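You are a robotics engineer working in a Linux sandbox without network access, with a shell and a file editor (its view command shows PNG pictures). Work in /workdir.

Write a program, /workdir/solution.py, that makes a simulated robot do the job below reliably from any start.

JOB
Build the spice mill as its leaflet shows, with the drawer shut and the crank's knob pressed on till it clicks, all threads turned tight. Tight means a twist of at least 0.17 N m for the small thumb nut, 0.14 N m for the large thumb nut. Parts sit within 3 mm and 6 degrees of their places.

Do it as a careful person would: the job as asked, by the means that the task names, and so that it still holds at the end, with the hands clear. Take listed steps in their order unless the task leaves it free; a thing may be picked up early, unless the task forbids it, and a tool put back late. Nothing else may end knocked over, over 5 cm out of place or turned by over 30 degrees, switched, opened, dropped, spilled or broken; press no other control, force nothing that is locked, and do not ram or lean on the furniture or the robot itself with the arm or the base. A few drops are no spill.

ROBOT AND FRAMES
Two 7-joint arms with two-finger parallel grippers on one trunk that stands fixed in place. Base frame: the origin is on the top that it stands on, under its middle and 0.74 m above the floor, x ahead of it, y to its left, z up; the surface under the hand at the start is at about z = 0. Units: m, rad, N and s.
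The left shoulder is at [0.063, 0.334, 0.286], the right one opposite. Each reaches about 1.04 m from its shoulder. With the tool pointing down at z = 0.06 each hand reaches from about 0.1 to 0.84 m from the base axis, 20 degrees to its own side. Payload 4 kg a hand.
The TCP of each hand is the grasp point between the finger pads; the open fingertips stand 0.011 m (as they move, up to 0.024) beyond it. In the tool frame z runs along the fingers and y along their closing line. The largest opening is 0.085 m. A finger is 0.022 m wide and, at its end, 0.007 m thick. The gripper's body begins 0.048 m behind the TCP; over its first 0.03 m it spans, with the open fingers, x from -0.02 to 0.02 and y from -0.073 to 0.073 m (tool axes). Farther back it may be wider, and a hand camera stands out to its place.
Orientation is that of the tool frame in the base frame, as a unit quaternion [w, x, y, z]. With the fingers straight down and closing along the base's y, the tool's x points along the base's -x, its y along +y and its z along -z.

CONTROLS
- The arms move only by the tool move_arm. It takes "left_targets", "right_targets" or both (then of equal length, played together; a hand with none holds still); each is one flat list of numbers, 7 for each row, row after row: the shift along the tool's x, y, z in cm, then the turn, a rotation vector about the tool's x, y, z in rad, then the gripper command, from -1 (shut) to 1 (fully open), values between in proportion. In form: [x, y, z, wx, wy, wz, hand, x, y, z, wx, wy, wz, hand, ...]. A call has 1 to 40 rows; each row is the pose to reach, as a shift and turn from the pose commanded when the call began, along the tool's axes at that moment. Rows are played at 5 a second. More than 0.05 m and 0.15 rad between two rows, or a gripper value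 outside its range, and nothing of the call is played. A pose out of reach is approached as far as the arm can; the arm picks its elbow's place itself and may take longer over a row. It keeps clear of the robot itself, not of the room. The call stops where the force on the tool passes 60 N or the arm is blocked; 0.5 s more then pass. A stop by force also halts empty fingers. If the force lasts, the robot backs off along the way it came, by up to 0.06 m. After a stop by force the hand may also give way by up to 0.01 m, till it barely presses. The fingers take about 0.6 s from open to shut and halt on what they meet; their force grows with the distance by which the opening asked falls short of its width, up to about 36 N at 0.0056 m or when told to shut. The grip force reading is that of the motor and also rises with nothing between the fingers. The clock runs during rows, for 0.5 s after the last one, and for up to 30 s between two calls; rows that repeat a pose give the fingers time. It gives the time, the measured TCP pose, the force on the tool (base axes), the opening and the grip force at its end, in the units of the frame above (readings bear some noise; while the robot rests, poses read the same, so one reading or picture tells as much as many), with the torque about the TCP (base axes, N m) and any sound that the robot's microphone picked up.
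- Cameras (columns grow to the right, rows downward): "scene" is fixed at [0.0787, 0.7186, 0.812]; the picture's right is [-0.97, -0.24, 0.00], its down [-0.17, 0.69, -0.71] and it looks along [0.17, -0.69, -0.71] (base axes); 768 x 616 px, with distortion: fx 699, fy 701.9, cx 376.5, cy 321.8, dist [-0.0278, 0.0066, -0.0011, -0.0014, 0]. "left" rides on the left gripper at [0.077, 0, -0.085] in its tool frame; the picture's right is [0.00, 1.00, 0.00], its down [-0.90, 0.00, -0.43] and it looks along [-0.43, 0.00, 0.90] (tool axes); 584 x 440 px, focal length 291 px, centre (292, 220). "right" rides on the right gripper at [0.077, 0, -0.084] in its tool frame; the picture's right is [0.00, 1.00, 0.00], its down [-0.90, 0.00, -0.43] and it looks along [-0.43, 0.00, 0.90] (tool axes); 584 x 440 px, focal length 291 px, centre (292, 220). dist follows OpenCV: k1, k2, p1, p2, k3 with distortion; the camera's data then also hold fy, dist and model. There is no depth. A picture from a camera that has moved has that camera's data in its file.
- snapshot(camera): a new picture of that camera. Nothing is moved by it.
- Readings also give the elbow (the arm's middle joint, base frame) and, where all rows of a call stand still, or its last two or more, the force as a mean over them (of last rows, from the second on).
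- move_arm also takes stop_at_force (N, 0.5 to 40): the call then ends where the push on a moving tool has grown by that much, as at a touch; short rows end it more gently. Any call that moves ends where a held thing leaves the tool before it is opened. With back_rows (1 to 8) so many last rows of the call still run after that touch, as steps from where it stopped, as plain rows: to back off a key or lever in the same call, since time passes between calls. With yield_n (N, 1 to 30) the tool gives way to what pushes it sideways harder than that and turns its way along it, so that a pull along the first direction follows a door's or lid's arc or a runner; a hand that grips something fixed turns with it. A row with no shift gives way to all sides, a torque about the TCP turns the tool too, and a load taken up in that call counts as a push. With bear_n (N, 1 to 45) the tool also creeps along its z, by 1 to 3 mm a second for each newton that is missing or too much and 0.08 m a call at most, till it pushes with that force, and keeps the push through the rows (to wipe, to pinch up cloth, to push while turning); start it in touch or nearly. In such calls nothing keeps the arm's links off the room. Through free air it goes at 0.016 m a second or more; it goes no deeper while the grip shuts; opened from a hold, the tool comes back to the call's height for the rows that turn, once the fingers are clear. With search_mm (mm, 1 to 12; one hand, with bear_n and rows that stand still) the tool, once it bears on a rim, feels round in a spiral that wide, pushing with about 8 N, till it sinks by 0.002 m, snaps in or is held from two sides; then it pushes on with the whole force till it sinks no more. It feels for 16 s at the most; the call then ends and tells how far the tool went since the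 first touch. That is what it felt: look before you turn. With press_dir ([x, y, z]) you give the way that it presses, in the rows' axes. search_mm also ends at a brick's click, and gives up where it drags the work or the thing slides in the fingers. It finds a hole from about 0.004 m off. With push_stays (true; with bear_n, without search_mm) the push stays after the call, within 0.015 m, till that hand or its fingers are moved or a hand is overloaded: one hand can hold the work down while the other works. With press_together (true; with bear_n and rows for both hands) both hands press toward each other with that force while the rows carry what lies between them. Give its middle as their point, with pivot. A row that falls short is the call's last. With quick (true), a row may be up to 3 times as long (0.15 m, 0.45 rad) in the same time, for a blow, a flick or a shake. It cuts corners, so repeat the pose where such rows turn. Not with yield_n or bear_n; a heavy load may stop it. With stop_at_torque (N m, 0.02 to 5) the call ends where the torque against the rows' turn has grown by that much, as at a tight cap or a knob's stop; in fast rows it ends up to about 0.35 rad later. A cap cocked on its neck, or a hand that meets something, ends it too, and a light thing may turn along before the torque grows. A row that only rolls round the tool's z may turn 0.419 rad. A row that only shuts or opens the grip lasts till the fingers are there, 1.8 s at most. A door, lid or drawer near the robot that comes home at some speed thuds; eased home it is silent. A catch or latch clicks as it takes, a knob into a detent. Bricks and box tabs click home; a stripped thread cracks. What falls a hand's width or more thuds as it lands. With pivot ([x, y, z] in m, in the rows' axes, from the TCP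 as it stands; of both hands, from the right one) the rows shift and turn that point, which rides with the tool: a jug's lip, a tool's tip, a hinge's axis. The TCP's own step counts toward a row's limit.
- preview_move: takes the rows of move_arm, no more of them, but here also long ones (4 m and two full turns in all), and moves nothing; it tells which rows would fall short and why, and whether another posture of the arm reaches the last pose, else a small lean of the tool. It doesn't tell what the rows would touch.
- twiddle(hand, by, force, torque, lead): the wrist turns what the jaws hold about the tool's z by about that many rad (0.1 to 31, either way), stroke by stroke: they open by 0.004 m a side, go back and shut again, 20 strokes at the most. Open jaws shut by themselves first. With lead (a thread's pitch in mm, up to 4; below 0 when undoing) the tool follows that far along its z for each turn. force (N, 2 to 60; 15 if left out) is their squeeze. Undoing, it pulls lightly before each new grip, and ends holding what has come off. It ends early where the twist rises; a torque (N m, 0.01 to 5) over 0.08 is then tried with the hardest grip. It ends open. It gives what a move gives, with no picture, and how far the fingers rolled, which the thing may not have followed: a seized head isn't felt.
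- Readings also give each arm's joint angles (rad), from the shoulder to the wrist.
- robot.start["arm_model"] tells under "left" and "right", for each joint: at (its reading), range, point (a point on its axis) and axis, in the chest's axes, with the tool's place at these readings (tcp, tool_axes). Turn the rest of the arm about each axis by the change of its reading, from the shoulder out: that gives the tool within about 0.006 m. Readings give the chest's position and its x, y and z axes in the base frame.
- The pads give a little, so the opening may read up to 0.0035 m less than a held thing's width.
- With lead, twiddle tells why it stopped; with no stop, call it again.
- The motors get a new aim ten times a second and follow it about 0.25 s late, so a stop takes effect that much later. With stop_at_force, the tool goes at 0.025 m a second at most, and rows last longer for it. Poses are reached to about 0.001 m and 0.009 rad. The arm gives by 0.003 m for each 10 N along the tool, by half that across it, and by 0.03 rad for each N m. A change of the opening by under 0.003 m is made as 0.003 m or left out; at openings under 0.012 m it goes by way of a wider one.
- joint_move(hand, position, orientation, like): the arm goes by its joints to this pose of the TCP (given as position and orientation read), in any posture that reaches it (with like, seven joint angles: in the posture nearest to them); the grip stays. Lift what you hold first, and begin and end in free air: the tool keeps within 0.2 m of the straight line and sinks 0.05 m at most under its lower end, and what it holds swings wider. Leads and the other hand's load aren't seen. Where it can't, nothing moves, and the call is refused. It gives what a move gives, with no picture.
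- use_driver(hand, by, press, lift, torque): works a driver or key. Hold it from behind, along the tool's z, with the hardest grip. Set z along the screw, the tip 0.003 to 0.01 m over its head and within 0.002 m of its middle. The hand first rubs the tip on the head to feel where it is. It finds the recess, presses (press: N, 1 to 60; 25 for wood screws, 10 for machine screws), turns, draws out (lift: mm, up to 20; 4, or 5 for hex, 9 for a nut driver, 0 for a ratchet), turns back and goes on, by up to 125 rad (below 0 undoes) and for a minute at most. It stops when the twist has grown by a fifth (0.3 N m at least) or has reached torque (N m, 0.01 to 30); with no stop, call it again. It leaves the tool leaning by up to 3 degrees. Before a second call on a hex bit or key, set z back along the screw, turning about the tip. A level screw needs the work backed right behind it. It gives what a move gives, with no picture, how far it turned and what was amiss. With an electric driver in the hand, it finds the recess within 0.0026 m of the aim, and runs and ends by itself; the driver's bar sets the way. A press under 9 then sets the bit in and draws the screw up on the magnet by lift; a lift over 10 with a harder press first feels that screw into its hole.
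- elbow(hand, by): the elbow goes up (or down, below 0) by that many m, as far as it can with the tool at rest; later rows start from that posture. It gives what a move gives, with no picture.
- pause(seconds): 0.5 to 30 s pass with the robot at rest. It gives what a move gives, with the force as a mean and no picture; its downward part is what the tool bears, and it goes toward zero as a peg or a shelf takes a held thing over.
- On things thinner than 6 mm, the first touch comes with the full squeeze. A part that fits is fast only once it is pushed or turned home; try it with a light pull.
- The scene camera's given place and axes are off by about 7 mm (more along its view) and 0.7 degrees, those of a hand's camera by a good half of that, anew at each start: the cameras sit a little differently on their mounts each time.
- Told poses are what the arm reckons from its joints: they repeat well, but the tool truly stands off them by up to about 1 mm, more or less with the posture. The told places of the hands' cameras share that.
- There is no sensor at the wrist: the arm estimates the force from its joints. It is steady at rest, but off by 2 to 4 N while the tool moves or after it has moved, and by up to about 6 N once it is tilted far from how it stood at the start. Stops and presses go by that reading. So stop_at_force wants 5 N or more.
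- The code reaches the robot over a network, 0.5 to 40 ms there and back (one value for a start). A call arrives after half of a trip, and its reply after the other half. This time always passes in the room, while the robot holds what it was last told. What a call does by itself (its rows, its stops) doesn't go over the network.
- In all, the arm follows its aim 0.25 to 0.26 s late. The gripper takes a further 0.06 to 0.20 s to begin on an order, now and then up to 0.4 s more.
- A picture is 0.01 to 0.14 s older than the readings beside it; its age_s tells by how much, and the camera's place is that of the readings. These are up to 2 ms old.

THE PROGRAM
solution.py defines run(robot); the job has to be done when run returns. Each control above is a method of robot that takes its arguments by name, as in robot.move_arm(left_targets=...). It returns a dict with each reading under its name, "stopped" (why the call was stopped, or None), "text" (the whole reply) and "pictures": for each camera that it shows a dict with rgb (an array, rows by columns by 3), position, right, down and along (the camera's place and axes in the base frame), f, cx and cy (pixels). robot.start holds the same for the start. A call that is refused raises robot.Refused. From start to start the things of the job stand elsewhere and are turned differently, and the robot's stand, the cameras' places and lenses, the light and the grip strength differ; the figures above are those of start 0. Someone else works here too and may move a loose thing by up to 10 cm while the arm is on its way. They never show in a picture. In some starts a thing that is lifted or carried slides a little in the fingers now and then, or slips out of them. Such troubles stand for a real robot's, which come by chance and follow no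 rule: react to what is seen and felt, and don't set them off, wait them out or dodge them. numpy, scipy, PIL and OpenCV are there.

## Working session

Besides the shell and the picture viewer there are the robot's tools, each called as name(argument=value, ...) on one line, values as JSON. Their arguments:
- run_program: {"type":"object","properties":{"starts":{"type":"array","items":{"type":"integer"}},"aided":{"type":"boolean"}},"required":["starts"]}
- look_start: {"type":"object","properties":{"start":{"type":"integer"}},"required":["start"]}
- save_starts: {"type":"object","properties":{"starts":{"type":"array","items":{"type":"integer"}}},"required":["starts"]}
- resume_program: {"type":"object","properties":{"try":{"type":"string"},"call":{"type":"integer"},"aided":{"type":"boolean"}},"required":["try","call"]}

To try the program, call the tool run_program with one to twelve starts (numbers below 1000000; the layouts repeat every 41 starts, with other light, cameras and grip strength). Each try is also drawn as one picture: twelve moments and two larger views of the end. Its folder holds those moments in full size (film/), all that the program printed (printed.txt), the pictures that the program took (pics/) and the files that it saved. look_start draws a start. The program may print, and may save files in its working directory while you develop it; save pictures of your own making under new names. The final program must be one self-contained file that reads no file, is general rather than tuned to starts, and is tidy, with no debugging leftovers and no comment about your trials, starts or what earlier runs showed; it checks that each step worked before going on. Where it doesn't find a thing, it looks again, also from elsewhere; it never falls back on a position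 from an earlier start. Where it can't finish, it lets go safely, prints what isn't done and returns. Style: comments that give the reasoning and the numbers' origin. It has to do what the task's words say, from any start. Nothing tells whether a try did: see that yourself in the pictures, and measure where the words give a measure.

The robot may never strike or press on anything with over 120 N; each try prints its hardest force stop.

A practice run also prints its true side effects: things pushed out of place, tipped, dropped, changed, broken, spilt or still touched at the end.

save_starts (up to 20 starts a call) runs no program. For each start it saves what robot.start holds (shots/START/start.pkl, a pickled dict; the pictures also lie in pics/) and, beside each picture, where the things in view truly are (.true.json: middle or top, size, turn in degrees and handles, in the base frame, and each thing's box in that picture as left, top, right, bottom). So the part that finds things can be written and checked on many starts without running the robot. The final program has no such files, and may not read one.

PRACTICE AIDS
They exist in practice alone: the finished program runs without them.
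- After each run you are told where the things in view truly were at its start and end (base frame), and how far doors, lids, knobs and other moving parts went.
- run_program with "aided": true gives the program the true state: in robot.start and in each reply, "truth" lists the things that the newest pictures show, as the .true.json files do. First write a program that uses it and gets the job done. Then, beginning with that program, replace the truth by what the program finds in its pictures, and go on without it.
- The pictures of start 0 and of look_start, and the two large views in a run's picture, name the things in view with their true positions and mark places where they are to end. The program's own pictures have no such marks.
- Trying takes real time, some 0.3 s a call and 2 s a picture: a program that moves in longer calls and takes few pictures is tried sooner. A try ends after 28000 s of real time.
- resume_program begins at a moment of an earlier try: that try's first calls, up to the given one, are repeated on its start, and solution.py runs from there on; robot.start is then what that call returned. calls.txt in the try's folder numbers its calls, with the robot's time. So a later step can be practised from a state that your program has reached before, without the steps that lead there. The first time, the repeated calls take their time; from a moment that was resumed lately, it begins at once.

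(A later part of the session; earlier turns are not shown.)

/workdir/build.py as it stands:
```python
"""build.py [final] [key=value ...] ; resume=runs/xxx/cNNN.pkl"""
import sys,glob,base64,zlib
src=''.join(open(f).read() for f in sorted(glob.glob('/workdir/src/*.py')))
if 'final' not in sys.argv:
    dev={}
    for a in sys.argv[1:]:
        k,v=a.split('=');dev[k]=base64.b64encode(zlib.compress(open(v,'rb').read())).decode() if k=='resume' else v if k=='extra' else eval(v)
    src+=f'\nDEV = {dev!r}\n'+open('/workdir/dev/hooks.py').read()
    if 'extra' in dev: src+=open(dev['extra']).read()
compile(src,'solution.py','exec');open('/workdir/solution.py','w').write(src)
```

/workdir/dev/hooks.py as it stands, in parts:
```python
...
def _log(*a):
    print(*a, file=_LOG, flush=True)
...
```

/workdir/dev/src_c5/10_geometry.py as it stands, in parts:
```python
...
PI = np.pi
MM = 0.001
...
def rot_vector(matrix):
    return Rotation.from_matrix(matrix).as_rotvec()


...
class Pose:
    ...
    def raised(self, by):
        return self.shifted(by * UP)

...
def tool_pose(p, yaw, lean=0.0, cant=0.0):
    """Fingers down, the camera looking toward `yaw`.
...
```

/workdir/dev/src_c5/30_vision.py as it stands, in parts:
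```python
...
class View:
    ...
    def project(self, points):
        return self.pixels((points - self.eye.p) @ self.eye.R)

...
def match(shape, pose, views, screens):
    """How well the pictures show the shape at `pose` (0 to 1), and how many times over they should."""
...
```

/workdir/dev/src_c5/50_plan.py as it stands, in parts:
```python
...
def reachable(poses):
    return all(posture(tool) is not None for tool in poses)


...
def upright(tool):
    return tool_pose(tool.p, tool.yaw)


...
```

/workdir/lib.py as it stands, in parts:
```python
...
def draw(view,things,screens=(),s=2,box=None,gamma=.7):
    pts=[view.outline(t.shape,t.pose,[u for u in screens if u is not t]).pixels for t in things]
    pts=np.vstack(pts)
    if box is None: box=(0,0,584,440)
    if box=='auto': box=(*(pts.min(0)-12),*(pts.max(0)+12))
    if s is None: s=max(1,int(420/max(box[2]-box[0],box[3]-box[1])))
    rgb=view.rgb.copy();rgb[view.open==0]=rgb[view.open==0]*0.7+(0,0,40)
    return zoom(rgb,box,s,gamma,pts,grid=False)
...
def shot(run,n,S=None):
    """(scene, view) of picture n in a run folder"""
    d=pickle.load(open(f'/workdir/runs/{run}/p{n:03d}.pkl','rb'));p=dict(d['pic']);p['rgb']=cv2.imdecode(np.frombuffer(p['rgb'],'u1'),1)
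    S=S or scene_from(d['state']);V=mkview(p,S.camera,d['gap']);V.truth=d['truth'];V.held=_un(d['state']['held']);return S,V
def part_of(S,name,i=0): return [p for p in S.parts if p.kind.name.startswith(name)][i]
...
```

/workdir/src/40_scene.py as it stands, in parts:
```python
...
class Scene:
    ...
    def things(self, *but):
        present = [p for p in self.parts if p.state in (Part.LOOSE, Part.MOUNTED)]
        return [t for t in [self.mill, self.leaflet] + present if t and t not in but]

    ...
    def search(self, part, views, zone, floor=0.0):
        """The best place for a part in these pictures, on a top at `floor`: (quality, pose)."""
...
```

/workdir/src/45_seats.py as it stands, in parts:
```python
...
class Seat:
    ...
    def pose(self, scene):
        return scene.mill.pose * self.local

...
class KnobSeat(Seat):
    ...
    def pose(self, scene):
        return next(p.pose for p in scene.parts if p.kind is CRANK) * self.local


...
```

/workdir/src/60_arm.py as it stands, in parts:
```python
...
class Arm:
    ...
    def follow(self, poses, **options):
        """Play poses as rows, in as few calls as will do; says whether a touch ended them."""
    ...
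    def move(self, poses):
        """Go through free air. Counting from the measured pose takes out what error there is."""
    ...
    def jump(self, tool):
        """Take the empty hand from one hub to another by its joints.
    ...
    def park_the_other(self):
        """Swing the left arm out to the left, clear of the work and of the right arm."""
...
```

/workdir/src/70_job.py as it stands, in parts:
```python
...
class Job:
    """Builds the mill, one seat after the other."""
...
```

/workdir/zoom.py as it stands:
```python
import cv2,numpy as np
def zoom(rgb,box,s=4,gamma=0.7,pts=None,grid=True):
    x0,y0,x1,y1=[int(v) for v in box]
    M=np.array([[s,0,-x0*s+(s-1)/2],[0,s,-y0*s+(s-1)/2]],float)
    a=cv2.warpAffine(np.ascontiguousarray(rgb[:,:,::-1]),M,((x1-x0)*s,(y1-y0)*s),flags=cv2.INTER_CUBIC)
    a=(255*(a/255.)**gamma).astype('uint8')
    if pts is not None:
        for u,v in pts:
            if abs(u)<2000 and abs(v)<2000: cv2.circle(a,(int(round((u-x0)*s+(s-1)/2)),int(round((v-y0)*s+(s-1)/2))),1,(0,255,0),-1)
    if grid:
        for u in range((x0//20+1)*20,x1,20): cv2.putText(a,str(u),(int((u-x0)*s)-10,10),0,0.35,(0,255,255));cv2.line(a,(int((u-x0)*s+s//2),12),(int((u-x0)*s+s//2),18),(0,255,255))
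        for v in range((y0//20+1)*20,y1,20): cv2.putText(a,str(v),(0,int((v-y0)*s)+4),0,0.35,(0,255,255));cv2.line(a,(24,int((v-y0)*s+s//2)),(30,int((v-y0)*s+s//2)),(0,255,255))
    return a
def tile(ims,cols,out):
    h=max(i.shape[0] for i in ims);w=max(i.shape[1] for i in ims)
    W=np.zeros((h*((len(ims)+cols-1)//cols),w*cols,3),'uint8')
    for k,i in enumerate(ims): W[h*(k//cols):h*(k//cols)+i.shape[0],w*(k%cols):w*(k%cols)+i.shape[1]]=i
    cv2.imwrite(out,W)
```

View /workdir/v/a.png

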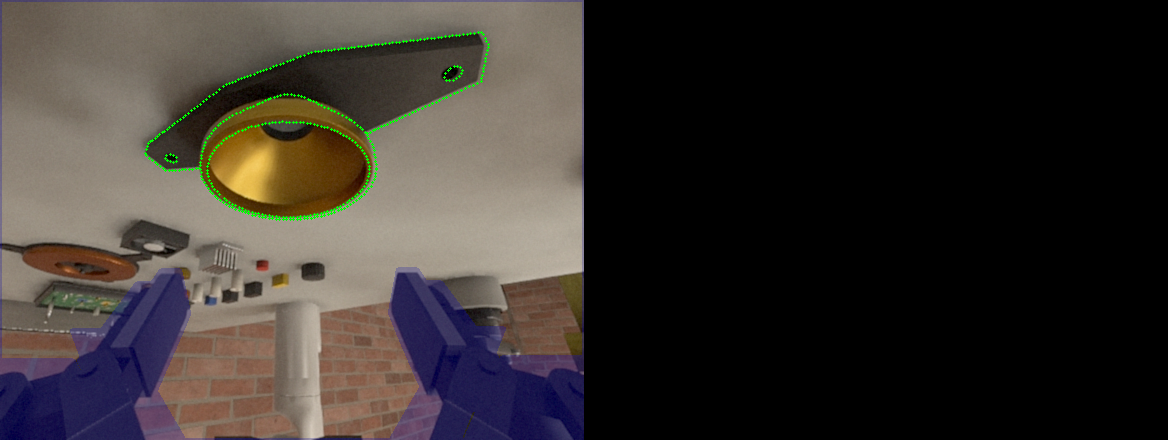

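```bash
cd /workdir && ./LL 022_start7 '==== 13 place' '==== 14 place' 200 | grep -v joint_move | sed "s/{'bear_n': \([0-9]*\),'press_dir[^]]*\]/B\1/" | cut -c1-135 | head -75
```

```text
==== 13 place crank call 485 t 1460
MOVE crank seat cost 1.12 hold 27.0 from [199.4,-336.1,27.2] yaw -1.923 lean -0.650 to [394.8,-297.4,193.2] yaw -1.573 lean -0.650
  487 t1466.5  [198.4,-336.2,86.8] yaw -1.926 lean -0.655 n14 err [-1.0,-0.1,-0.4] 0.007 F[-0.6,-2.6,-1.8] g39.6  
  488 PIC
refit crank q 0.56 moved [0.1,1.0,0.0] 0.002 
  489 t1467.5  [199.8,-335.2,87.1] yaw -1.918 lean -0.646 n2 err [0.4,-0.2,-0.1] 0.006 F[-0.5,-3.0,-2.3] g39.6  
  490 t1471.1 S10 [200.0,-335.1,27.4] yaw -1.918 lean -0.648 n15 err [0.6,-0.1,0.2] 0.005 F[-0.7,-1.7,-0.1] g39.6  
  491 t1472.0  [200.2,-335.1,27.4] yaw -1.919 lean -0.645 n1 err [0.8,-0.1,0.2] 0.006 F[-0.3,-2.0,0.0] g28.0  
  492 t1473.0  [200.0,-334.6,47.9] yaw -1.919 lean -0.644 n2 err [0.6,0.4,0.7] 0.008 F[-1.7,-2.0,-4.1] g28.0  
  493 t1476.3  [395.5,-297.9,288.8] yaw -1.578 lean -0.651 n14 err [0.7,-0.5,-1.2] 0.008 F[-1.1,-2.0,-4.3] g28.0  
  494 t1477.5  [394.3,-297.2,242.0] yaw -1.569 lean -0.644 n3 err [-0.4,0.0,-0.1] 0.003 F[-0.2,-1.5,-1.5] g28.0  
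  495 PIC
take_aim shift [-0.1,-0.2,-0.3] slid [-0.1,-0.2,0.1] turn [-0.002,0.002,-0.006] 
  496 t1482.7 S7 [395.4,-296.8,210.1] yaw -1.560 lean -0.649 n29 err [0.7,0.6,18.3] 0.006 F[0.8,-0.3,-1.2] g28.0  TOUCH 23 
  497 t1499.8 B9,'search_mm': 2} [396.5,-297.6,209.8] yaw -1.582 lean -0.649 n8 err [1.1,-0.8,-0.3] 0.022 F[0.5,1.4,3.5] g28.0   || rig
STIR
  498 t1503.8 B7} [396.1,-298.3,209.7] yaw -1.565 lean -0.654 n17 err [-0.4,-0.7,-0.1] 0.018 F[-0.6,0.2,7.8] g28.0   || right joints al
  499 t1504.9  [395.1,-297.7,210.3] yaw -1.636 lean -0.642 n3 err [-0.3,-0.3,-3.5] 0.007 F[0.4,-0.8,-2.5] g28.0  
  500 t1506.0 S7 [395.6,-297.6,209.7] yaw -1.635 lean -0.642 n12 err [0.2,-0.2,17.9] 0.006 F[0.5,0.0,-0.8] g28.0  TOUCH 2 (
  501 t1507.3  [393.5,-298.1,213.9] yaw -1.498 lean -0.647 n4 err [-0.5,-0.7,0.3] 0.003 F[1.6,-0.4,-4.5] g28.0  
  502 t1509.4 S7 [394.1,-298.1,209.9] yaw -1.501 lean -0.647 n16 err [0.1,-0.7,18.1] 0.006 F[0.9,-0.4,-1.3] g28.0  TOUCH 8 (
  503 t1510.7  [395.9,-297.0,213.3] yaw -1.698 lean -0.649 n4 err [-0.2,0.5,-0.6] 0.009 F[0.3,-1.8,-5.1] g28.0  
  504 t1512.7 S7 [396.1,-297.3,209.7] yaw -1.698 lean -0.649 n15 err [-0.0,0.2,17.9] 0.009 F[-0.1,-1.9,-3.0] g28.0  TOUCH 7 (
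  505 t1514.3  [393.4,-297.8,213.7] yaw -1.433 lean -0.645 n5 err [0.1,-0.3,-0.0] 0.008 F[0.8,-1.0,-3.5] g28.0  
  506 t1516.4 S7 [393.4,-297.1,209.5] yaw -1.434 lean -0.646 n15 err [0.1,0.4,17.7] 0.008 F[-0.2,-0.4,-1.6] g28.0  TOUCH 8 (
  507 t1518.0  [396.5,-298.0,213.8] yaw -1.770 lean -0.655 n5 err [-0.3,-0.4,0.3] 0.010 F[-0.5,-2.4,-5.3] g28.0  
  508 t1520.1 S7 [396.4,-298.1,209.5] yaw -1.770 lean -0.655 n16 err [-0.4,-0.5,17.7] 0.010 F[0.0,-2.1,-2.6] g28.0  TOUCH 8 (
  509 t1521.9  [392.2,-297.5,214.0] yaw -1.361 lean -0.641 n6 err [-0.5,0.1,0.4] 0.011 F[1.4,0.1,-2.7] g28.0  
  510 t1524.0 S7 [393.1,-297.5,209.7] yaw -1.362 lean -0.643 n16 err [0.4,0.1,17.9] 0.011 F[0.5,0.1,-1.5] g28.0  TOUCH 8 (
  511 t1525.8  [397.2,-297.6,212.9] yaw -1.843 lean -0.643 n6 err [-0.3,0.2,-0.7] 0.008 F[0.0,-2.0,-4.3] g28.0  
  512 t1527.8 S7 [397.8,-297.8,209.7] yaw -1.843 lean -0.643 n15 err [0.3,-0.0,17.9] 0.008 F[-0.9,-1.6,-2.3] g28.0  TOUCH 8 (
  513 t1529.8  [391.3,-297.7,213.7] yaw -1.286 lean -0.649 n7 err [-0.7,0.1,0.1] 0.002 F[2.2,0.3,-2.1] g28.0  
  514 t1532.0 S7 [391.5,-297.6,209.1] yaw -1.288 lean -0.652 n15 err [-0.5,0.2,17.3] 0.005 F[1.1,-0.1,-2.0] g28.0  TOUCH 9 (
  515 t1534.0  [398.4,-298.3,213.5] yaw -1.915 lean -0.649 n7 err [0.3,-0.3,0.4] 0.003 F[-0.2,-2.8,-4.4] g28.0  
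  516 t1536.2 S7 [398.4,-298.1,209.4] yaw -1.912 lean -0.649 n15 err [0.3,-0.1,17.6] 0.006 F[-0.8,-1.3,-1.6] g28.0  TOUCH 8 (
  517 t1538.3  [391.0,-297.8,213.6] yaw -1.217 lean -0.648 n8 err [-0.3,0.2,0.2] 0.002 F[0.3,-1.5,-4.0] g28.0  
  518 t1540.5 S7 [390.7,-298.3,209.3] yaw -1.221 lean -0.647 n15 err [-0.6,-0.3,17.5] 0.006 F[0.4,-1.0,-1.4] g28.0  TOUCH 8 (
  519 t1542.6  [398.8,-298.1,213.2] yaw -1.982 lean -0.646 n8 err [0.0,0.2,-0.1] 0.006 F[-0.3,-1.4,-4.2] g28.0  
  520 t1544.7 S7 [398.9,-297.9,209.3] yaw -1.981 lean -0.646 n15 err [0.1,0.4,17.5] 0.007 F[-0.8,-1.7,-2.2] g28.0  TOUCH 8 (
  521 t1547.1  [390.6,-298.2,213.0] yaw -1.151 lean -0.650 n9 err [-0.1,0.1,-0.3] 0.007 F[0.6,0.7,-3.0] g28.0  
  522 t1549.1 S7 [390.7,-298.2,209.4] yaw -1.151 lean -0.650 n15 err [0.0,0.1,17.6] 0.007 F[-1.1,1.1,-1.0] g28.0  TOUCH 7 (
  523 t1551.4  [399.0,-298.8,213.1] yaw -2.053 lean -0.648 n9 err [-0.4,-0.2,-0.3] 0.005 F[-1.0,-1.6,-4.8] g28.0  
  524 t1553.5 S7 [399.6,-298.6,209.6] yaw -2.051 lean -0.648 n15 err [0.2,-0.0,17.8] 0.006 F[-1.3,-1.0,-1.6] g28.0  TOUCH 7 (
  525 t1556.0  [389.9,-298.5,213.1] yaw -1.083 lean -0.646 n10 err [-0.2,0.1,-0.5] 0.008 F[0.6,-0.7,-2.7] g28.0  
  526 t1558.0 S7 [390.0,-298.8,209.4] yaw -1.083 lean -0.646 n15 err [-0.1,-0.2,17.6] 0.008 F[-1.1,-0.6,0.0] g28.0  TOUCH 7 (
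  527 t1560.7  [399.5,-298.8,213.0] yaw -2.122 lean -0.648 n11 err [-0.5,0.1,-0.4] 0.005 F[-1.7,-1.9,-4.8] g28.0  
  528 t1562.7 S7 [399.6,-299.0,209.5] yaw -2.119 lean -0.647 n15 err [-0.4,-0.1,17.7] 0.007 F[-0.8,-3.0,-1.8] g28.0  TOUCH 7 (
  529 t1565.4  [389.0,-298.0,212.9] yaw -1.007 lean -0.648 n11 err [-0.5,0.9,-0.6] 0.005 F[0.1,-1.2,-2.5] g28.0  
  530 t1567.4 S7 [389.4,-297.8,209.5] yaw -1.007 lean -0.651 n15 err [-0.1,1.1,17.7] 0.004 F[0.2,-0.5,-0.5] g28.0  TOUCH 7 (
  531 t1570.3  [400.6,-300.4,213.1] yaw -2.201 lean -0.643 n12 err [0.1,-1.1,-0.4] 0.007 F[-0.9,-3.0,-4.2] g28.0  
  532 t1572.4 S7 [400.7,-300.6,209.6] yaw -2.198 lean -0.642 n15 err [0.2,-1.3,17.8] 0.007 F[-0.6,-2.1,-2.3] g28.0  TOUCH 8 (
  533 t1575.4  [388.5,-298.9,213.1] yaw -0.934 lean -0.651 n12 err [-0.4,0.4,-0.4] 0.006 F[0.5,-0.6,-1.4] g28.0  
  534 t1577.4 S7 [388.8,-298.9,209.3] yaw -0.936 lean -0.656 n15 err [-0.1,0.4,17.5] 0.008 F[-0.2,-0.2,1.1] g28.0  TOUCH 7 (
  535 t1580.5  [401.3,-300.3,212.9] yaw -2.265 lean -0.645 n13 err [0.2,-0.5,-0.5] 0.008 F[-0.9,-2.7,-4.2] g28.0  
  536 t1582.5 S7 [401.4,-300.0,209.5] yaw -2.263 lean -0.646 n15 err [0.3,-0.2,17.7] 0.007 F[-1.2,-2.3,-1.3] g28.0  TOUCH 7 (
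  537 t1585.6  [387.7,-299.0,213.4] yaw -0.867 lean -0.645 n13 err [-0.6,0.7,-0.1] 0.006 F[0.7,-0.2,-2.8] g28.0  
  538 t1587.7 S7 [387.9,-299.6,209.5] yaw -0.871 lean -0.648 n15 err [-0.4,0.1,17.7] 0.008 F[0.5,1.3,-0.7] g28.0  TOUCH 8 (
  539 t1591.1  [401.7,-300.5,213.6] yaw -2.335 lean -0.649 n14 err [0.1,-0.3,0.1] 0.005 F[-1.7,-1.7,-3.4] g28.0  
  540 t1593.3 S7 [401.5,-299.9,209.1] yaw -2.334 lean -0.656 n15 err [-0.1,0.3,17.3] 0.009 F[-1.6,-1.4,-2.5] g28.0  TOUCH 9 (
  541 t1596.7  [387.9,-300.6,213.5] yaw -0.795 lean -0.643 n14 err [0.1,-0.4,0.3] 0.007 F[2.2,1.0,-2.0] g28.0  
  542 t1598.8 S7 [388.2,-300.4,209.3] yaw -0.801 lean -0.646 n15 err [0.4,-0.2,17.5] 0.009 F[2.1,0.2,0.9] g28.0  TOUCH 8 (
  543 t1600.5  [395.5,-296.8,242.4] yaw -1.568 lean -0.643 n6 err [0.8,0.4,0.3] 0.004 F[1.2,-1.9,-3.7] g28.0  
MISHAP Mishap: the crank stays caught
  544 t1603.1  [198.8,-336.2,226.7] yaw -1.924 lean -0.648 n10 err [-0.6,-0.1,-0.5] 0.004 F[1.1,-2.4,-3.8] g28.0  
  545 t1604.8  [199.1,-336.5,56.9] yaw -1.917 lean -0.647 n6 err [-0.4,-0.6,-0.2] 0.002 F[-0.4,-1.3,-3.4] g28.0  
  546 t1607.2 S8 [199.9,-336.3,27.7] yaw -1.920 lean -0.655 n9 err [0.4,-0.4,0.6] 0.007 F[-0.4,-1.1,-0.7] g28.0  
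let_go [-198.3,-38.9,0.7] yaw -1.925 up [0.002,0.006,1.0]
  547 t1608.3  [200.0,-336.2,27.4] yaw -1.920 lean -0.648 n1 err [0.5,-0.3,0.3] 0.005 F[-0.1,-0.7,-1.5] g39.2  
  548 t1609.3  [200.0,-336.1,47.4] yaw -1.919 lean -0.646 n2 err [0.5,-0.2,0.3] 0.006 F[-1.3,-2.1,-3.3] g39.2  
  549 t1610.2  [199.0,-336.3,77.2] yaw -1.919 lean -0.650 n2 err [-0.5,-0.4,0.1] 0.008 F[0.7,-1.6,-6.0] g39.2  
  550 PIC
refit crank q 0.61 moved [-0.4,-2.1,0.0] 0.005 
  551 t1613.7  [279.2,-336.1,290.0] yaw -1.919 lean -0.002 n14 err [-0.8,0.2,0.0] 0.006 F[-0.1,-2.6,-1.8] g39.2  
MOVE crank seat cost 1.29 hold 27.0 from [199.9,-349.7,35.5] yaw 2.618 lean -0.450 to [399.7,-308.0,201.5] yaw 2.974 lean -0.450
  553 t1622.6  [199.3,-350.6,95.8] yaw 2.621 lean -0.453 n13 err [-0.6,-0.9,0.3] 0.004 F[-1.3,-0.8,-0.7] g39.2  
```

```bash
cd /workdir && cat > t31.py <<'EOF'
import sys,re
for run in sys.argv[1:]:
    print('==',run);line=''
    for l in open(f'runs/{run}/log.txt'):
        if l.startswith('MOVE'):
            if line: print(line)
            m=re.match(r'MOVE (.*) (seat|ASIDE).* lean (\S+)$',l.strip());line=f'{m[1][:11]} {m[2][0]} {m[3][:5]}:' if m[2]=='seat' else ''
        elif not line: continue
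        elif l.startswith('take_aim'): line+=' slid'+re.search(r'slid (\[.*?\])',l)[1].replace(' ','')
        elif "'stop_at_force': 7" in l and 'TOUCH' in l: line+=' T'+re.search(r'err \[.*?, .*?, (.*?)\]',l)[1]
        elif 'search_mm' in l: line+=' sp'
        elif l.startswith('STIR'): line+=' st'
        elif "'bear_n': 45" in l or "'stop_at_force': 40" in l: line+=' P'+re.search(r'err \[.*?, .*?, (.*?)\]',l)[1]
        elif l.startswith('let_go'): line+=' z'+re.search(r'\[.*?, .*?, (.*?)\]',l)[1] if '[' in l else ''
        elif l.startswith('along_seat'): line+=' q'+l.split(' q ')[1].split(' yaw')[0].replace(' ','')
        elif l.startswith('MISHAP'): line+=' !'+l[7:40].strip()
        elif l.startswith('===='): print(line);line=''
EOF
python t31.py 022_start7 022_start16 022_start17 022_start22 | cut -c1-170
```

```text
== 022_start7
drawer s -0.65: slid[-0.0,0.5,-1.2] T-0.3 z12.5 q0.40off[-36.9,0.3,0.2] q0.62off[-37.3,-0.7,-0.1]
lower burr s -0.65: slid[-0.2,-0.1,-1.0] T1.1 P-2.3 z63.6 q0.34off[0.5,-0.3,-1.3] q0.56off[0.3,-0.5,-0.9]
copper bush s 0.450: slid[-0.0,0.1,-1.0] z79.2 q0.70off[0.7,-0.2,-0.1]
upper burr s 0.000: slid[-0.2,-0.3,-0.9] T24.5 sp z80.4 q0.54off[0.4,-0.3,-0.2]
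pillar s 0.000: slid[-0.0,0.1,-1.0] T1.5 P-18.2 z47.6 q0.72off[0.3,-0.5,-1.8]
pillar s -0.65: slid[0.3,-0.1,-1.0] z65.5 q0.55off[-0.1,-0.0,-1.6]
burr ring s -0.65: !Slip: stopped in row 1 (right han q0.06off[-0.1,0.1,0.9]
burr ring s -0.65: slid[-0.1,-0.1,-0.7] z65.4 q0.60off[-0.5,-0.1,-1.6]
hopper s -0.65: q0.02off[0.1,0.0,62.0] q0.03off[0.0,-0.3,39.3]
hopper s -0.65: slid[-0.0,-0.3,-0.4] T29.1 sp T22.9 sp T14.9 sp st !Mishap: the hand fell short !Slip: stopped in row 3 (right han q0.46off[0.3,0.6,8.3]
hopper s 0.650: slid[0.2,-0.6,-3.1] T3.3 sp T31.8 sp T25.8 sp T18.4 sp st T16.1 T13.6 T16.0 T12.1 sp T3.8 P-31.0 z74.6 q0.83off[0.2,-0.9,-1.9]
washer s 0.000: slid[-0.2,0.3,-0.8] z110.3 q0.73off[0.3,0.0,-0.8]
washer s -0.45: slid[0.0,-0.6,-1.1] z110.0 q0.65off[-0.3,-0.0,-0.8]
small thumb s 0.000: slid[-0.1,0.1,0.1] T5.5 sp z123.2 q0.68off[-0.0,-0.3,4.2]
small thumb s 0.000: !Slip: stopped in row 13 (right ha q0.12off[0.1,0.2,-2.8]
small thumb s 0.000: slid[-0.4,0.2,0.0] T6.1 sp z121.7 q0.72off[0.3,-0.1,3.2]
lid s -0.25: slid[0.4,0.2,-0.2] T41.4 sp z140.6 q0.70off[-0.4,0.0,-1.3]
crank s -0.65: slid[-0.1,-0.2,0.1] T18.3 sp st T17.9 T18.1 T17.9 T17.7 T17.7 T17.9 T17.9 T17.3 T17.6 T17.5 T17.5 T17.6 T17.8 T17.6 T17.7 T17.7 T17.8 T17.5 T17.7 T17.7 T17
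crank s -0.45: slid[-0.5,-0.0,-0.8] T17.5 sp z166.0 q0.61off[-1.6,0.3,-1.3]
collar s -0.45: slid[0.0,0.1,-0.3] z183.0 q0.68off[-0.3,-0.1,-0.7]
large thumb s 0.000: slid[-0.4,0.5,0.2] z197.6 q0.70off[-0.6,-0.2,4.7]
knob s 0.921: slid[0.5,1.1,0.2] z177.4 q0.40off[0.0,-0.5,0.5]
== 022_start16
drawer s -0.45: slid[-0.1,-0.8,-1.9] T-0.4 z12.7 q0.75off[-36.4,-0.8,-1.0]
lower burr s 0.450: !Mishap: the jaws did not close on
lower burr s 0.450:
lower burr s -0.65: slid[-0.2,-0.3,-0.4] z65.6 q0.33off[-0.2,-0.5,-0.3] q0.72off[-0.2,-0.2,-0.4]
copper bush s -0.65: slid[0.1,-0.2,-0.1] z79.4 q0.63off[-0.1,-0.2,-0.6]
upper burr s 0.000: slid[-0.2,0.4,-1.7] T6.7 P-8.4 z78.5 q0.64off[0.1,-0.1,-2.0]
pillar s -0.25: slid[-0.7,0.3,-1.1] z65.1 q0.50off[-0.4,-0.8,-0.8]
== 022_start17
drawer s -0.45: slid[0.2,2.1,-1.4] z13.2 q0.71off[-36.7,0.2,-1.3]
lower burr s 0.450: slid[0.1,0.2,-0.1] z66.6 q0.77off[0.3,-0.1,-0.8]
copper bush s 0.450: slid[-0.1,-0.0,-0.6] z79.8 q0.66off[0.3,-0.1,-0.4]
upper burr s 0.000: slid[-0.4,-0.0,-0.2] z80.3 q0.66off[0.6,0.3,-0.3]
pillar s 0.000: slid[0.1,-0.3,-0.3] z66.0 q0.65off[-0.3,0.0,-1.6]
pillar s 0.000: slid[-0.1,-0.2,-0.8] z65.7 q0.40off[0.5,-0.5,-1.1]
burr ring s 0.650: slid[0.2,0.4,0.2] z65.7 q0.86off[0.3,0.0,-0.7]
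hopper s -0.65: slid[-0.1,0.5,-0.1] T16.8 sp z102.2 q0.72off[0.1,0.7,-1.0]
washer s -0.25: slid[0.1,-0.1,-1.2] z109.7 q0.81off[0.1,-0.0,0.2]
washer s -0.25: slid[-0.1,0.1,-1.0] z110.1 q0.69off[1.2,-0.0,-0.5]
small thumb s 0.000: slid[-0.1,-0.2,-0.2] z123.6 q0.72off[0.0,-0.2,4.9]
small thumb s 0.000: !Slip: stopped in row 5 (right han q0.06off[0.3,-0.1,-3.6]
small thumb s 0.000: slid[-0.5,0.5,-1.4] T5.6 sp z121.9 q0.60off[0.2,-0.1,0.8]
lid s 0.000: slid[0.5,-0.9,-1.0] z141.1 q0.81off[0.5,0.8,-1.5]
crank s 0.000: slid[-0.1,0.2,1.5] T19.8 sp T3.7 P-4.9 z163.5 q0.49off[0.1,-0.1,-0.5]
collar s 0.000: slid[0.1,-0.1,-0.5] z182.6 q0.72off[0.5,0.1,-0.5]
large thumb s 0.000: slid[0.1,0.9,-1.1] z198.0 q0.69off[0.1,0.2,6.5]
knob s 0.921: slid[-0.1,-0.2,-0.5] z176.5 q0.53off[0.7,-0.3,1.8]
== 022_start22
drawer s 0.000: slid[0.7,0.1,-1.6] T-0.2 z14.0 q0.77off[-37.6,-0.6,-1.3]
lower burr s 0.450: slid[-0.0,0.1,-1.0] z65.4 q0.77off[0.8,-0.6,0.2]
copper bush s -0.65: slid[-0.4,0.4,-0.7] z79.7 q0.68off[-0.2,-0.3,-0.9]
upper burr s 0.000: slid[0.1,-1.2,-3.4] T24.1 sp z80.4 q0.69off[0.6,-0.6,-2.4]
pillar s -0.25: slid[-0.6,-0.9,-2.1] T2.9 P-21.0 z46.6 q0.79off[0.6,-0.6,-0.9]
pillar s -0.45: slid[-0.6,0.4,-0.3] z66.2 q0.78off[0.5,0.1,-0.2]
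burr ring s -0.65: slid[-0.8,-0.1,-1.3] z66.5 q0.63off[0.1,-0.7,-0.5]
hopper s 0.650: slid[-0.9,-0.0,-2.6] z102.1 q0.85off[1.0,0.1,-0.7]
washer s -0.25: slid[-0.0,0.1,-1.8] z109.5 q0.79off[0.5,-0.1,-0.7]
washer s -0.25: slid[0.0,-0.1,-0.9] z109.9 q0.76off[0.3,-0.0,-1.1]
small thumb s 0.000: slid[-0.0,-0.0,-1.4] z122.8 q0.70off[-0.4,-0.4,4.7]
small thumb s 0.000:
small thumb s 0.000: slid[-1.1,-0.0,-0.9] z122.7 q0.78off[0.2,-0.1,4.1]
lid s 0.250: slid[-0.7,-0.7,0.3] T47.9 sp T7.8 st P-7.7 z140.4 q0.76off[0.9,-0.2,-1.2]
crank s 0.000: slid[0.1,0.2,0.6] T19.1 sp T3.9 P-6.1 z162.3 q0.49off[0.3,-0.2,0.8]
collar s 0.000: slid[0.8,-0.1,-0.6] z182.9 q0.42off[0.4,-0.1,0.2]
large thumb s 0.000: slid[0.0,-0.0,-2.6] z197.3 q0.71off[-0.1,-0.4,7.0]
knob s -0.77: slid[0.4,0.5,-0.3] z176.3 q0.79off[-0.4,-0.9,-0.3]
```

```bash
cd /workdir && export OMP_NUM_THREADS=1 OPENBLAS_NUM_THREADS=1 && ./LL 022_start7 '==== 12 place' '==== 13 place' 200 | grep 'PIC\|along\|MOVE'; ./LL 022_start7 'MOVE crank seat cost 1.29' '==== 14 place' 150 | sed "s/{'bear_n': \([0-9]*\),'press_dir[^]]*\]/B\1/"; cat > t30.py <<'EOF'
exec(open('lib.py').read())
ims=[]
for n in map(int,sys.argv[2:]):
    S,V=shot(sys.argv[1],n);p=part_of(S,'upper')
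    c=V.project(p.pose((0,0,.1)));box=(c[0]-60,c[1]-60,c[0]+60,c[1]+60)
    ims.append(draw(V,[p],S.things(),s=4,box=box))
tile(ims,3,'v/a.png')
EOF
ls runs/022_start7/p4[7-9]*.pkl runs/022_start7/p5[5-7]*.pkl
```

```text
MOVE lid seat cost 0.31 hold 34.0 from [275.7,-206.8,36.8] yaw -2.618 lean -0.250 to [396.8,-306.0,178.8] yaw -2.657 lean -0.250
  470 PIC
  477 PIC
  484 PIC
along_seat lid q 0.70 off [-0.4,0.0,-1.3] yaw 0.000 
MOVE crank seat cost 1.29 hold 27.0 from [199.9,-349.7,35.5] yaw 2.618 lean -0.450 to [399.7,-308.0,201.5] yaw 2.974 lean -0.450
  552 t1619.4 joint_move  [279.8,-349.6,289.6] yaw 2.616 lean 0.002 F[0.4,-1.9,-2.3] g39.2  
  553 t1622.6  [199.3,-350.6,95.8] yaw 2.621 lean -0.453 n13 err [-0.6,-0.9,0.3] 0.004 F[-1.3,-0.8,-0.7] g39.2  
  554 PIC
refit crank q 0.75 moved [0.9,-0.1,0.0] 0.005 
  555 t1623.7  [201.0,-349.5,96.3] yaw 2.612 lean -0.452 n2 err [0.2,0.3,0.8] 0.002 F[-2.3,-2.0,-0.3] g39.2  
  556 t1627.2 S10 [201.0,-349.3,35.5] yaw 2.612 lean -0.452 n15 err [0.2,0.5,-0.0] 0.002 F[-1.8,-2.5,-0.1] g39.2  
  557 t1628.5  [201.0,-349.1,35.5] yaw 2.612 lean -0.454 n1 err [0.2,0.7,-0.0] 0.004 F[-1.5,-2.3,0.1] g26.4  
  558 t1629.5  [201.2,-349.2,56.0] yaw 2.612 lean -0.450 n2 err [0.4,0.6,0.5] 0.002 F[-2.6,-2.3,-4.4] g26.4  
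  559 t1632.9  [400.3,-306.9,289.9] yaw 2.976 lean -0.453 n14 err [0.6,1.1,-0.1] 0.005 F[-1.7,-2.5,-3.4] g26.4  
  560 t1633.8  [398.8,-308.9,249.7] yaw 2.968 lean -0.450 n2 err [-0.7,-0.9,-0.5] 0.007 F[-2.1,-1.8,-3.3] g26.4  
  561 PIC
take_aim shift [-0.1,-0.3,-0.8] slid [-0.5,-0.0,-0.8] turn [0.0,-0.001,-0.003] 
  562 t1639.0 S7 [400.2,-308.5,218.0] yaw 2.978 lean -0.447 n29 err [0.0,-0.3,17.5] 0.004 F[-0.9,-3.0,-2.7] g26.4  TOUCH 23 
  563 t1646.2 B9,'search_mm': 2} [399.5,-307.4,202.2] yaw 2.978 lean -0.440 n8 err [-0.7,1.1,-15.8] 0.012 F[-2.
  564 t1647.1 S7 [400.3,-308.0,202.3] yaw 2.978 lean -0.449 n2 err [0.5,-0.1,1.8] 0.003 F[-1.8,-3.8,1.2] g26.4  
  565 t1648.1  [400.3,-308.0,202.3] yaw 2.978 lean -0.449 n2 err [0.0,0.0,0.0] 0.001 F[-1.7,-3.7,1.4] g26.4  
let_go [0.1,-0.2,166.0] yaw -1.570 up [-0.001,0.003,1.0]
  566 t1649.5  [400.3,-308.0,202.3] yaw 2.978 lean -0.449 n1 err [0.0,0.0,0.0] 0.001 F[-1.6,-3.6,-1.6] g38.8  
  567 t1650.4  [400.1,-307.9,220.6] yaw 2.978 lean -0.449 n2 err [-0.2,0.1,-1.7] 0.001 F[-1.2,-2.8,-3.3] g38.8  
  568 t1651.4  [399.9,-307.9,252.3] yaw 2.977 lean -0.449 n2 err [-0.4,0.1,0.0] 0.002 F[-2.9,-3.3,-2.7] g38.8  
  569 PIC
along_seat crank q 0.61 off [-1.6,0.3,-1.3] yaw 0.063 
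  570 t1653.5  [400.2,-308.2,290.4] yaw 2.977 lean 0.000 n7 err [0.3,-0.3,0.4] 0.000 F[-1.3,-1.8,-3.1] g38.8  
==== 14 place collar call 570 t 1654
runs/022_start7/p470.pkl
runs/022_start7/p477.pkl
runs/022_start7/p484.pkl
runs/022_start7/p488.pkl
runs/022_start7/p495.pkl
runs/022_start7/p550.pkl
runs/022_start7/p554.pkl
runs/022_start7/p561.pkl
runs/022_start7/p569.pkl
runs/022_start7/p573.pkl
```

```bash
cd /workdir && export OMP_NUM_THREADS=1 OPENBLAS_NUM_THREADS=1 && python t30.py 022_start7 477 484 495 561 569 573
```

```text
Traceback (most recent call last):
  File "/workdir/t30.py", line 4, in <module>
    S,V=shot(sys.argv[1],n);p=part_of(S,'upper')
        ~~~~^^^^^^^^^^^^^^^
  File "<string>", line 62, in shot
  File "<string>", line 30, in mkview
  File "/workdir/src/30_vision.py", line 62, in __init__
    self.refresh()
    ~~~~~~~~~~~~^^
  File "/workdir/src/30_vision.py", line 69, in refresh
    fingers = [self.tool(piece) for piece in gripper(self.gap).pieces]
                                             ~~~~~~~^^^^^^^^^^
  File "/workdir/src/20_shapes.py", line 247, in gripper
    return gripper_at(round(gap / MM))
  File "/workdir/src/20_shapes.py", line 243, in gripper_at
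    return Gripper(millimetres * MM)
  File "/workdir/src/20_shapes.py", line 221, in __init__
    finger = [loft((pad, (y, y + 7), tip), (pad, (y, y + 7), tip - 38)),
              ~~~~^^^^^^^^^^^^^^^^^^^^^^^^^^^^^^^^^^^^^^^^^^^^^^^^^^^^^
  File "/workdir/src/20_shapes.py", line 207, in loft
    a, b = (rectangle(*end)[:, None] for end in (near, far))
    ^^^^
  File "/workdir/src/20_shapes.py", line 207, in <genexpr>
    a, b = (rectangle(*end)[:, None] for end in (near, far))
            ~~~~~~~~~^^^^^^
  File "/workdir/src/20_shapes.py", line 32, in rectangle
    return box(xs, ys, [z])[[0, 1, 3, 2]]
           ~~~^^^^^^^^^^^^^
TypeError: 'tuple' object is not callable
```

View /workdir/v/a.png

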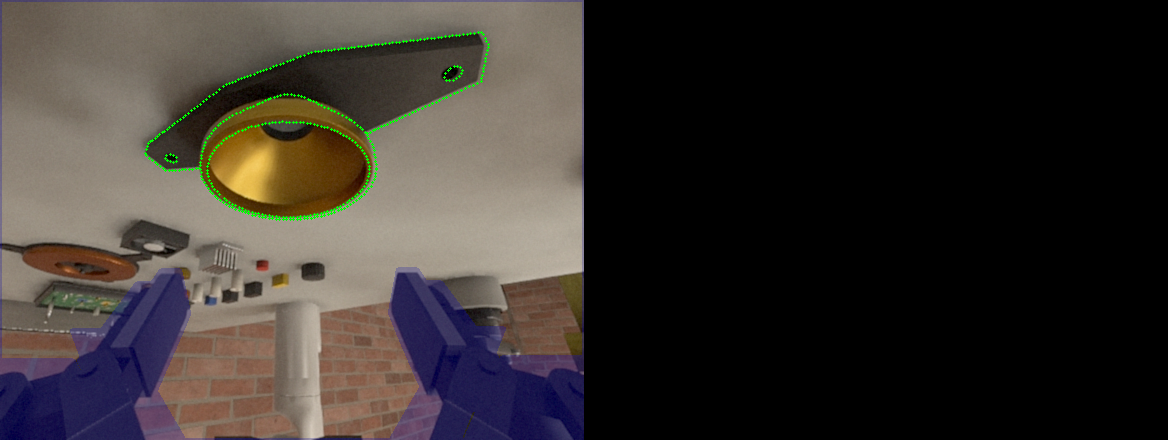

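```bash
cd /workdir && export OMP_NUM_THREADS=1 OPENBLAS_NUM_THREADS=1 && sed -i 's/;box=(/;bx=(/; s/box=box/box=bx/' t30.py && python t30.py 022_start7 477 484 495 561 569 573
```

```text
(no output)
```

View /workdir/v/a.png

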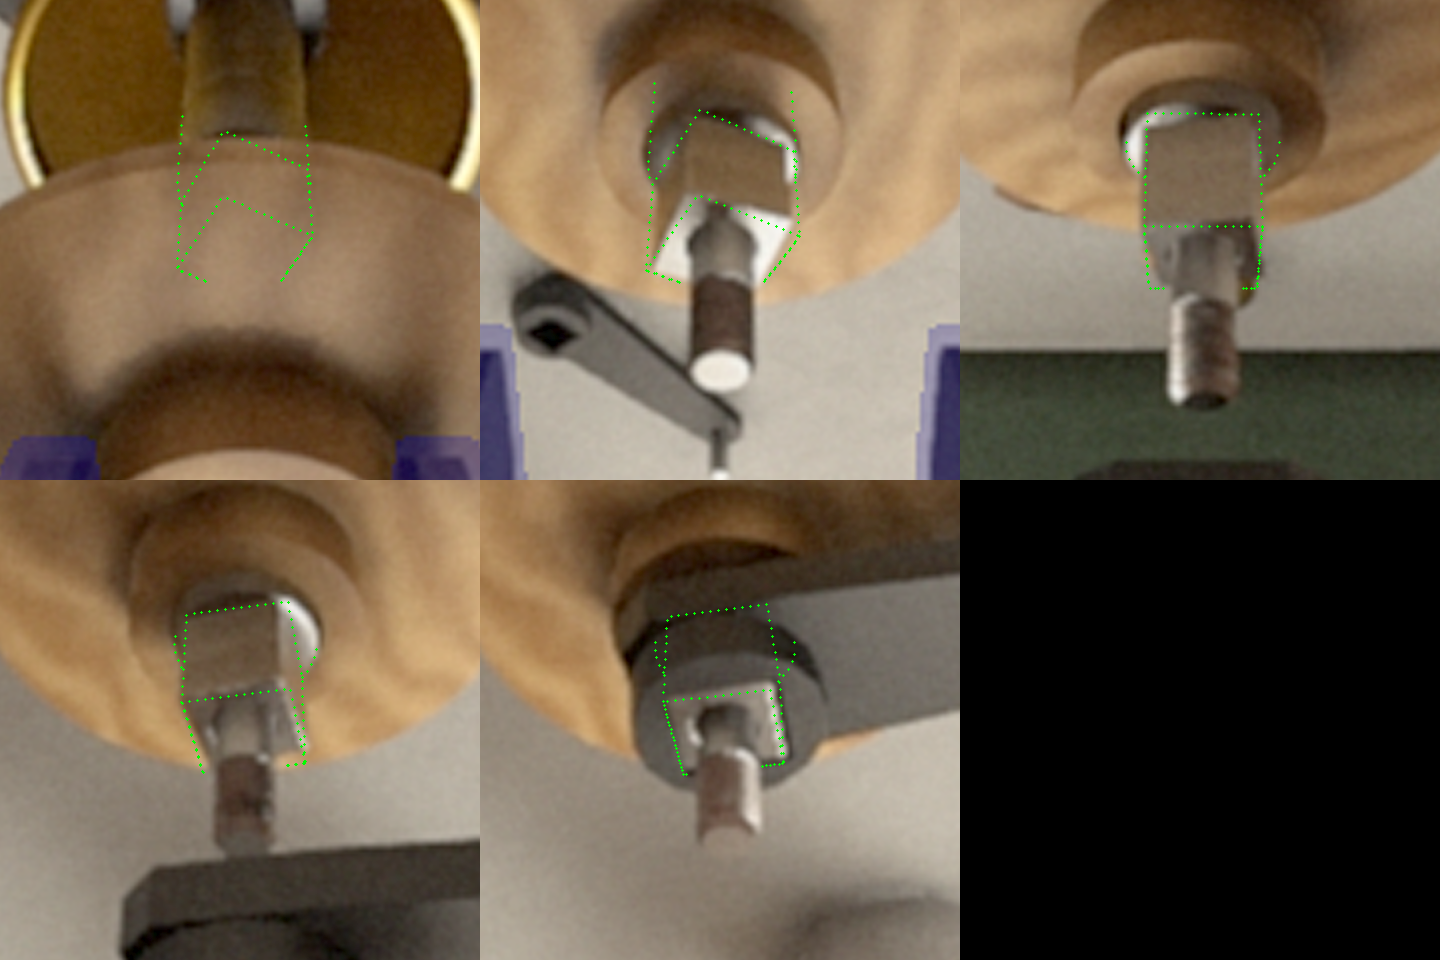

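```bash
cd /workdir && cat > dev/x4.py <<'EOF'

def run(robot):
    J = Job(robot); arm = J.arm; arm.park_the_other(); arm.opening = 0.03
    rng = np.random.default_rng(1); out = []
    def err(t):
        e = np.r_[(arm.pose.p - t.p) * 1e3, rot_vector(arm.pose.R @ t.R.T) * 1e3]; return e
    while len(out) < 16:
        t = tool_pose((rng.uniform(.32, .41), rng.uniform(-.45, -.05), .28), rng.uniform(-PI, PI), rng.choice([0, 0, .45, -.45, .65]))
        if not reachable([t, t.raised(.08), upright(t.raised(.08)), t.raised(-.02)]): continue
        arm.jump(upright(t.raised(.08))); arm.move([t.raised(.08)]); arm.move([t.raised(.03)])
        arm.follow([t.raised(h * MM) for h in (25, 20, 15, 10)], stop_at_force=7); E = [err(t.raised(10 * MM))]
        for h in (8.5, 7, 5.5):
            arm.aim = arm.pose; arm.follow([t.raised(h * MM)] * 2); E.append(err(t.raised(h * MM)))
        arm.follow([t.raised(h * MM) for h in (4.5, 3.5, 2.5, 1.5, 0)], stop_at_force=7); E.append(err(t))
        arm.follow([t.raised(-h * MM) for h in (2, 5, 10, 15, 20)], stop_at_force=7); E.append(err(t.raised(-20 * MM)))
        out.append(E); arm.move([upright(t.raised(.08))])
    out = np.array(out); _log('RMS\n', np.sqrt((out ** 2).mean(0))); _log(out[:5].round(1))
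EOF
python build.py extra=dev/x4.py
```

```text
(no output)
```

run_program(starts=[22])

```text
start 22: the program ran to its end; ended at 287 s after 161 calls; force stops 0; side effects: none; picture: runs/026_start22/film.png
truly, at the start (base frame, m): mill drawer middle [0.227, 0.093, 0.019], turned -161.0 degrees; lower burr middle [0.483, -0.241, 0.007], turned -134.0 degrees; copper bush middle [0.174, -0.244, 0.005], turned 81.0 degrees; upper burr middle [0.114, -0.076, 0.051], turned -129.0 degrees; green burr ring middle [0.303, -0.25, 0.018], turned -162.0 degrees; hopper middle [0.365, 0.174, 0.023], turned -94.0 degrees; pillar middle [0.252, -0.108, 0.018], turned -16.0 degrees; red fibre washer middle [0.191, 0.181, 0.004], turned 158.0 degrees; pillar middle [0.425, -0.373, 0.018], turned 159.0 degrees; red fibre washer middle [0.086, 0.182, 0.004], turned -62.0 degrees; hopper lid middle [0.519, 0.247, 0.011], turned 167.0 degrees; crank middle [0.487, -0.131, 0.014], turned 98.0 degrees; steel collar middle [0.235, -0.006, 0.004], turned -41.0 degrees; small thumb nut middle [0.099, 0.094, 0.007], turned -9.0 degrees; small thumb nut middle [0.458, 0.107, 0.007], turned -135.0 degrees; large thumb nut middle [0.384, -0.248, 0.007], turned 168.0 degrees
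truly, at the end (base frame, m): mill drawer middle [0.227, 0.093, 0.019], turned -161.0 degrees; lower burr middle [0.483, -0.241, 0.007], turned -134.0 degrees; copper bush middle [0.174, -0.244, 0.005], turned 81.0 degrees; upper burr middle [0.114, -0.076, 0.051], turned -129.0 degrees; green burr ring middle [0.303, -0.25, 0.018], turned -162.0 degrees; hopper middle [0.365, 0.174, 0.023], turned -94.0 degrees; pillar middle [0.252, -0.108, 0.018], turned -16.0 degrees; red fibre washer middle [0.191, 0.181, 0.004], turned 158.0 degrees; pillar middle [0.425, -0.373, 0.018], turned 159.0 degrees; red fibre washer middle [0.086, 0.182, 0.004], turned -62.0 degrees; hopper lid middle [0.519, 0.247, 0.011], turned 167.0 degrees; crank middle [0.487, -0.131, 0.014], turned 98.0 degrees; steel collar middle [0.235, -0.006, 0.004], turned -41.0 degrees; small thumb nut middle [0.099, 0.094, 0.007], turned -9.0 degrees; small thumb nut middle [0.458, 0.107, 0.007], turned -135.0 degrees; large thumb nut middle [0.384, -0.248, 0.007], turned 168.0 degrees
```

```bash
cd /workdir; sed -n '/RMS/,$p' runs/026_start22/log.txt | head -42
```

```text
RMS
 [[0.493 0.381 0.375 3.166 2.929 3.042]
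 [0.415 0.373 0.461 3.155 2.656 3.48 ]
 [0.441 0.49  0.474 3.662 2.508 2.928]
 [0.478 0.48  0.275 3.519 3.639 3.56 ]
 [0.434 0.471 0.374 3.307 3.677 3.276]
 [0.464 0.557 0.474 3.258 3.423 3.525]]
[[[ 0.1  0.7  0.1  2.2 -2.3 -7.9]
  [ 0.6 -0.3  0.1  1.6 -1.2 -1.1]
  [-1.1 -0.5 -0.   1.6 -1.2 -1.1]
  [ 1.   0.6 -0.3  0.5  3.9  8.5]
  [ 0.7  0.7 -0.2  1.1  4.2  6.8]
  [ 0.8  0.5 -0.7  0.5  3.9  8.5]]

 [[-0.4 -0.2 -0.1 -2.9  0.9 -0.4]
  [-0.5 -0.2  0.2 -1.3 -0.1  0.1]
  [ 0.3  0.4 -0.1  8.  -0.5  1. ]
  [ 0.2  0.1 -0.2 -0.8 -0.4 -1.5]
  [ 0.4 -0.2 -0.1 -0.8 -0.4 -1.5]
  [ 0.4  0.1 -0.5 -1.3 -0.1  0.1]]

 [[-0.7 -0.1 -0.  -2.5  5.6 -0.2]
  [ 0.3 -0.2 -0.1 -2.2  2.8 -0.8]
  [-0.3  0.1 -0.4  7.7 -4.9  0.2]
  [-0.1  0.2  0.1 -2.2  2.8 -0.8]
  [-0.3  0.5  0.2 -2.5  5.6 -0.2]
  [ 0.4  0.4  0.1 -2.5  5.6 -0.2]]

 [[ 0.1  0.2 -0.6  0.2  4.5  4.6]
  [ 0.   0.3  0.2 -1.  -2.6 -4.3]
  [ 0.1 -0.6  0.2 -0.8  1.8  2.8]
  [-0.3  0.3 -0.2 -0.8  1.8  2.8]
  [-0.2  0.6  0.  -0.8  1.8  2.8]
  [ 0.2  0.5 -0.4 -0.8  1.8  2.8]]

 [[ 0.5 -0.2 -0.8 -2.2  4.8 -0.5]
  [-0.7 -0.1  0.7 -1.9 -6.6  0.7]
  [ 0.7 -0.1 -0.2  6.7  2.   0.1]
  [-0.4  0.1 -0.  -2.2  2.   0.2]
  [-0.   0.1 -0.4 -2.2  2.   0.2]
  [-0.1  0.9 -0.3 -2.2  2.6  2.9]]]
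```

```bash
cd /workdir && export OMP_NUM_THREADS=1 OPENBLAS_NUM_THREADS=1
./LL 022_start16 '==== 5 place' END 170 | grep -v '^  [0-9]* t' | tr '\n' '~' | sed 's/~  \([0-9]*\) PIC/ \1/g' | tr '~' '\n' | cut -c1-190
```

```text
==== 5 place pillar call 230 t 589
END 589.1
```

```bash
cd /workdir && ./LL 022_start16 '==== 4 place' END 170 | grep -v '^  [0-9]* t' | tr '\n' '~' | sed 's/~  \([0-9]*\) PIC/ \1/g' | tr '~' '\n' | cut -c1-190; ./L 022_start16 'search pillar' | head -12
```

```text
==== 4 place pillar call 187 t 484
HUNT pillar [302.2,-174.8,163.4] yaw 0.087 up [-0.002,-0.005,1.0] 190 193
search pillar floor 0.000 q 0.38 [224.4,-8.2,9.0] yaw -2.169 up [-0.563,-0.827,0.0] 
search pillar floor 0.066 q 0.23 [412.8,-100.9,75.0] yaw 0.046 up [0.999,0.046,0.0] 
along_seat pillar q 0.02 off [-0.1,-0.0,14.3] yaw 0.000  196
search pillar floor 0.000 q 0.00 None 
search pillar floor 0.066 q 0.16 [385.0,-276.9,66.0] yaw 0.008 up [0.0,0.0,1.0] 
along_seat pillar q 0.01 off [-0.0,0.0,14.2] yaw -0.000  199 202 205 208 211 214
search pillar floor 0.000 q 0.51 [590.2,-65.4,9.0] yaw 1.597 up [-0.026,1.0,0.0] (4.8s)
search pillar floor 0.066 q 0.17 [444.5,-173.6,75.0] yaw -1.524 up [0.047,-0.999,0.0] (3.6s)
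along_seat pillar q 0.04 off [0.2,0.0,-0.6] yaw -0.000 
MOVE pillar seat cost 0.25 hold 18.0 from [247.8,-456.0,43.4] yaw 2.618 lean -0.250 to [396.2,-286.0,109.7] yaw 2.588 lean -0.250 217
refit pillar q 0.74 moved [0.1,-1.2,0.0] 0.111  224
take_aim shift [-0.3,-0.4,-0.7] slid [-0.7,0.3,-1.1] turn [-0.0,0.002,0.001] 
let_go [-0.3,-79.0,65.1] yaw -0.001 up [-0.002,-0.0,1.0] 229
along_seat pillar q 0.50 off [-0.4,-0.8,-0.8] yaw 0.000 
==== 5 place pillar call 230 t 589
END 589.1
search pillar floor 0.000 q 0.71 [245.5, -454.7, 0.0] yaw 0.028 up [0.0, 0.0, 1.0] 
search pillar floor 0.000 q 0.66 [302.1, -175.4, 0.0] yaw 0.083 up [0.0, 0.0, 1.0] 
search collar floor 0.000 q 0.73 [245.5, -239.4, 0.0] yaw -0.033 up [0.0, 0.0, 1.0] 
==== 0 place drawer call 24 t 63
MOVE pillar ASIDE cost 0.55 hold 18.0 from [298.4, -171.8, 43.8] yaw -0.785 lean -0.450 to [335.5, -461.6, 43.8] yaw -1.833 lean -0.450
refit pillar q 0.79 moved [0.6, -0.1, 0.0] 0.007 
MISHAP Slip: stopped in row 5 (right hand): the held thing left the tool; the commanded pose is now the measured one
HUNT pillar [302.2, -174.8, 163.4] yaw 0.087 up [-0.002, -0.005, 1.0]
search pillar floor 0.000 q 0.00 None 
search pillar floor 0.066 q 0.33 [396.6, -303.3, 75.0] yaw -0.005 up [1.0, -0.005, 0.0] 
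search pillar floor 0.000 q 0.00 None 
search pillar floor 0.066 q 0.25 [397.1, -303.7, 75.0] yaw 0.001 up [1.0, 0.001, 0.0] 
```

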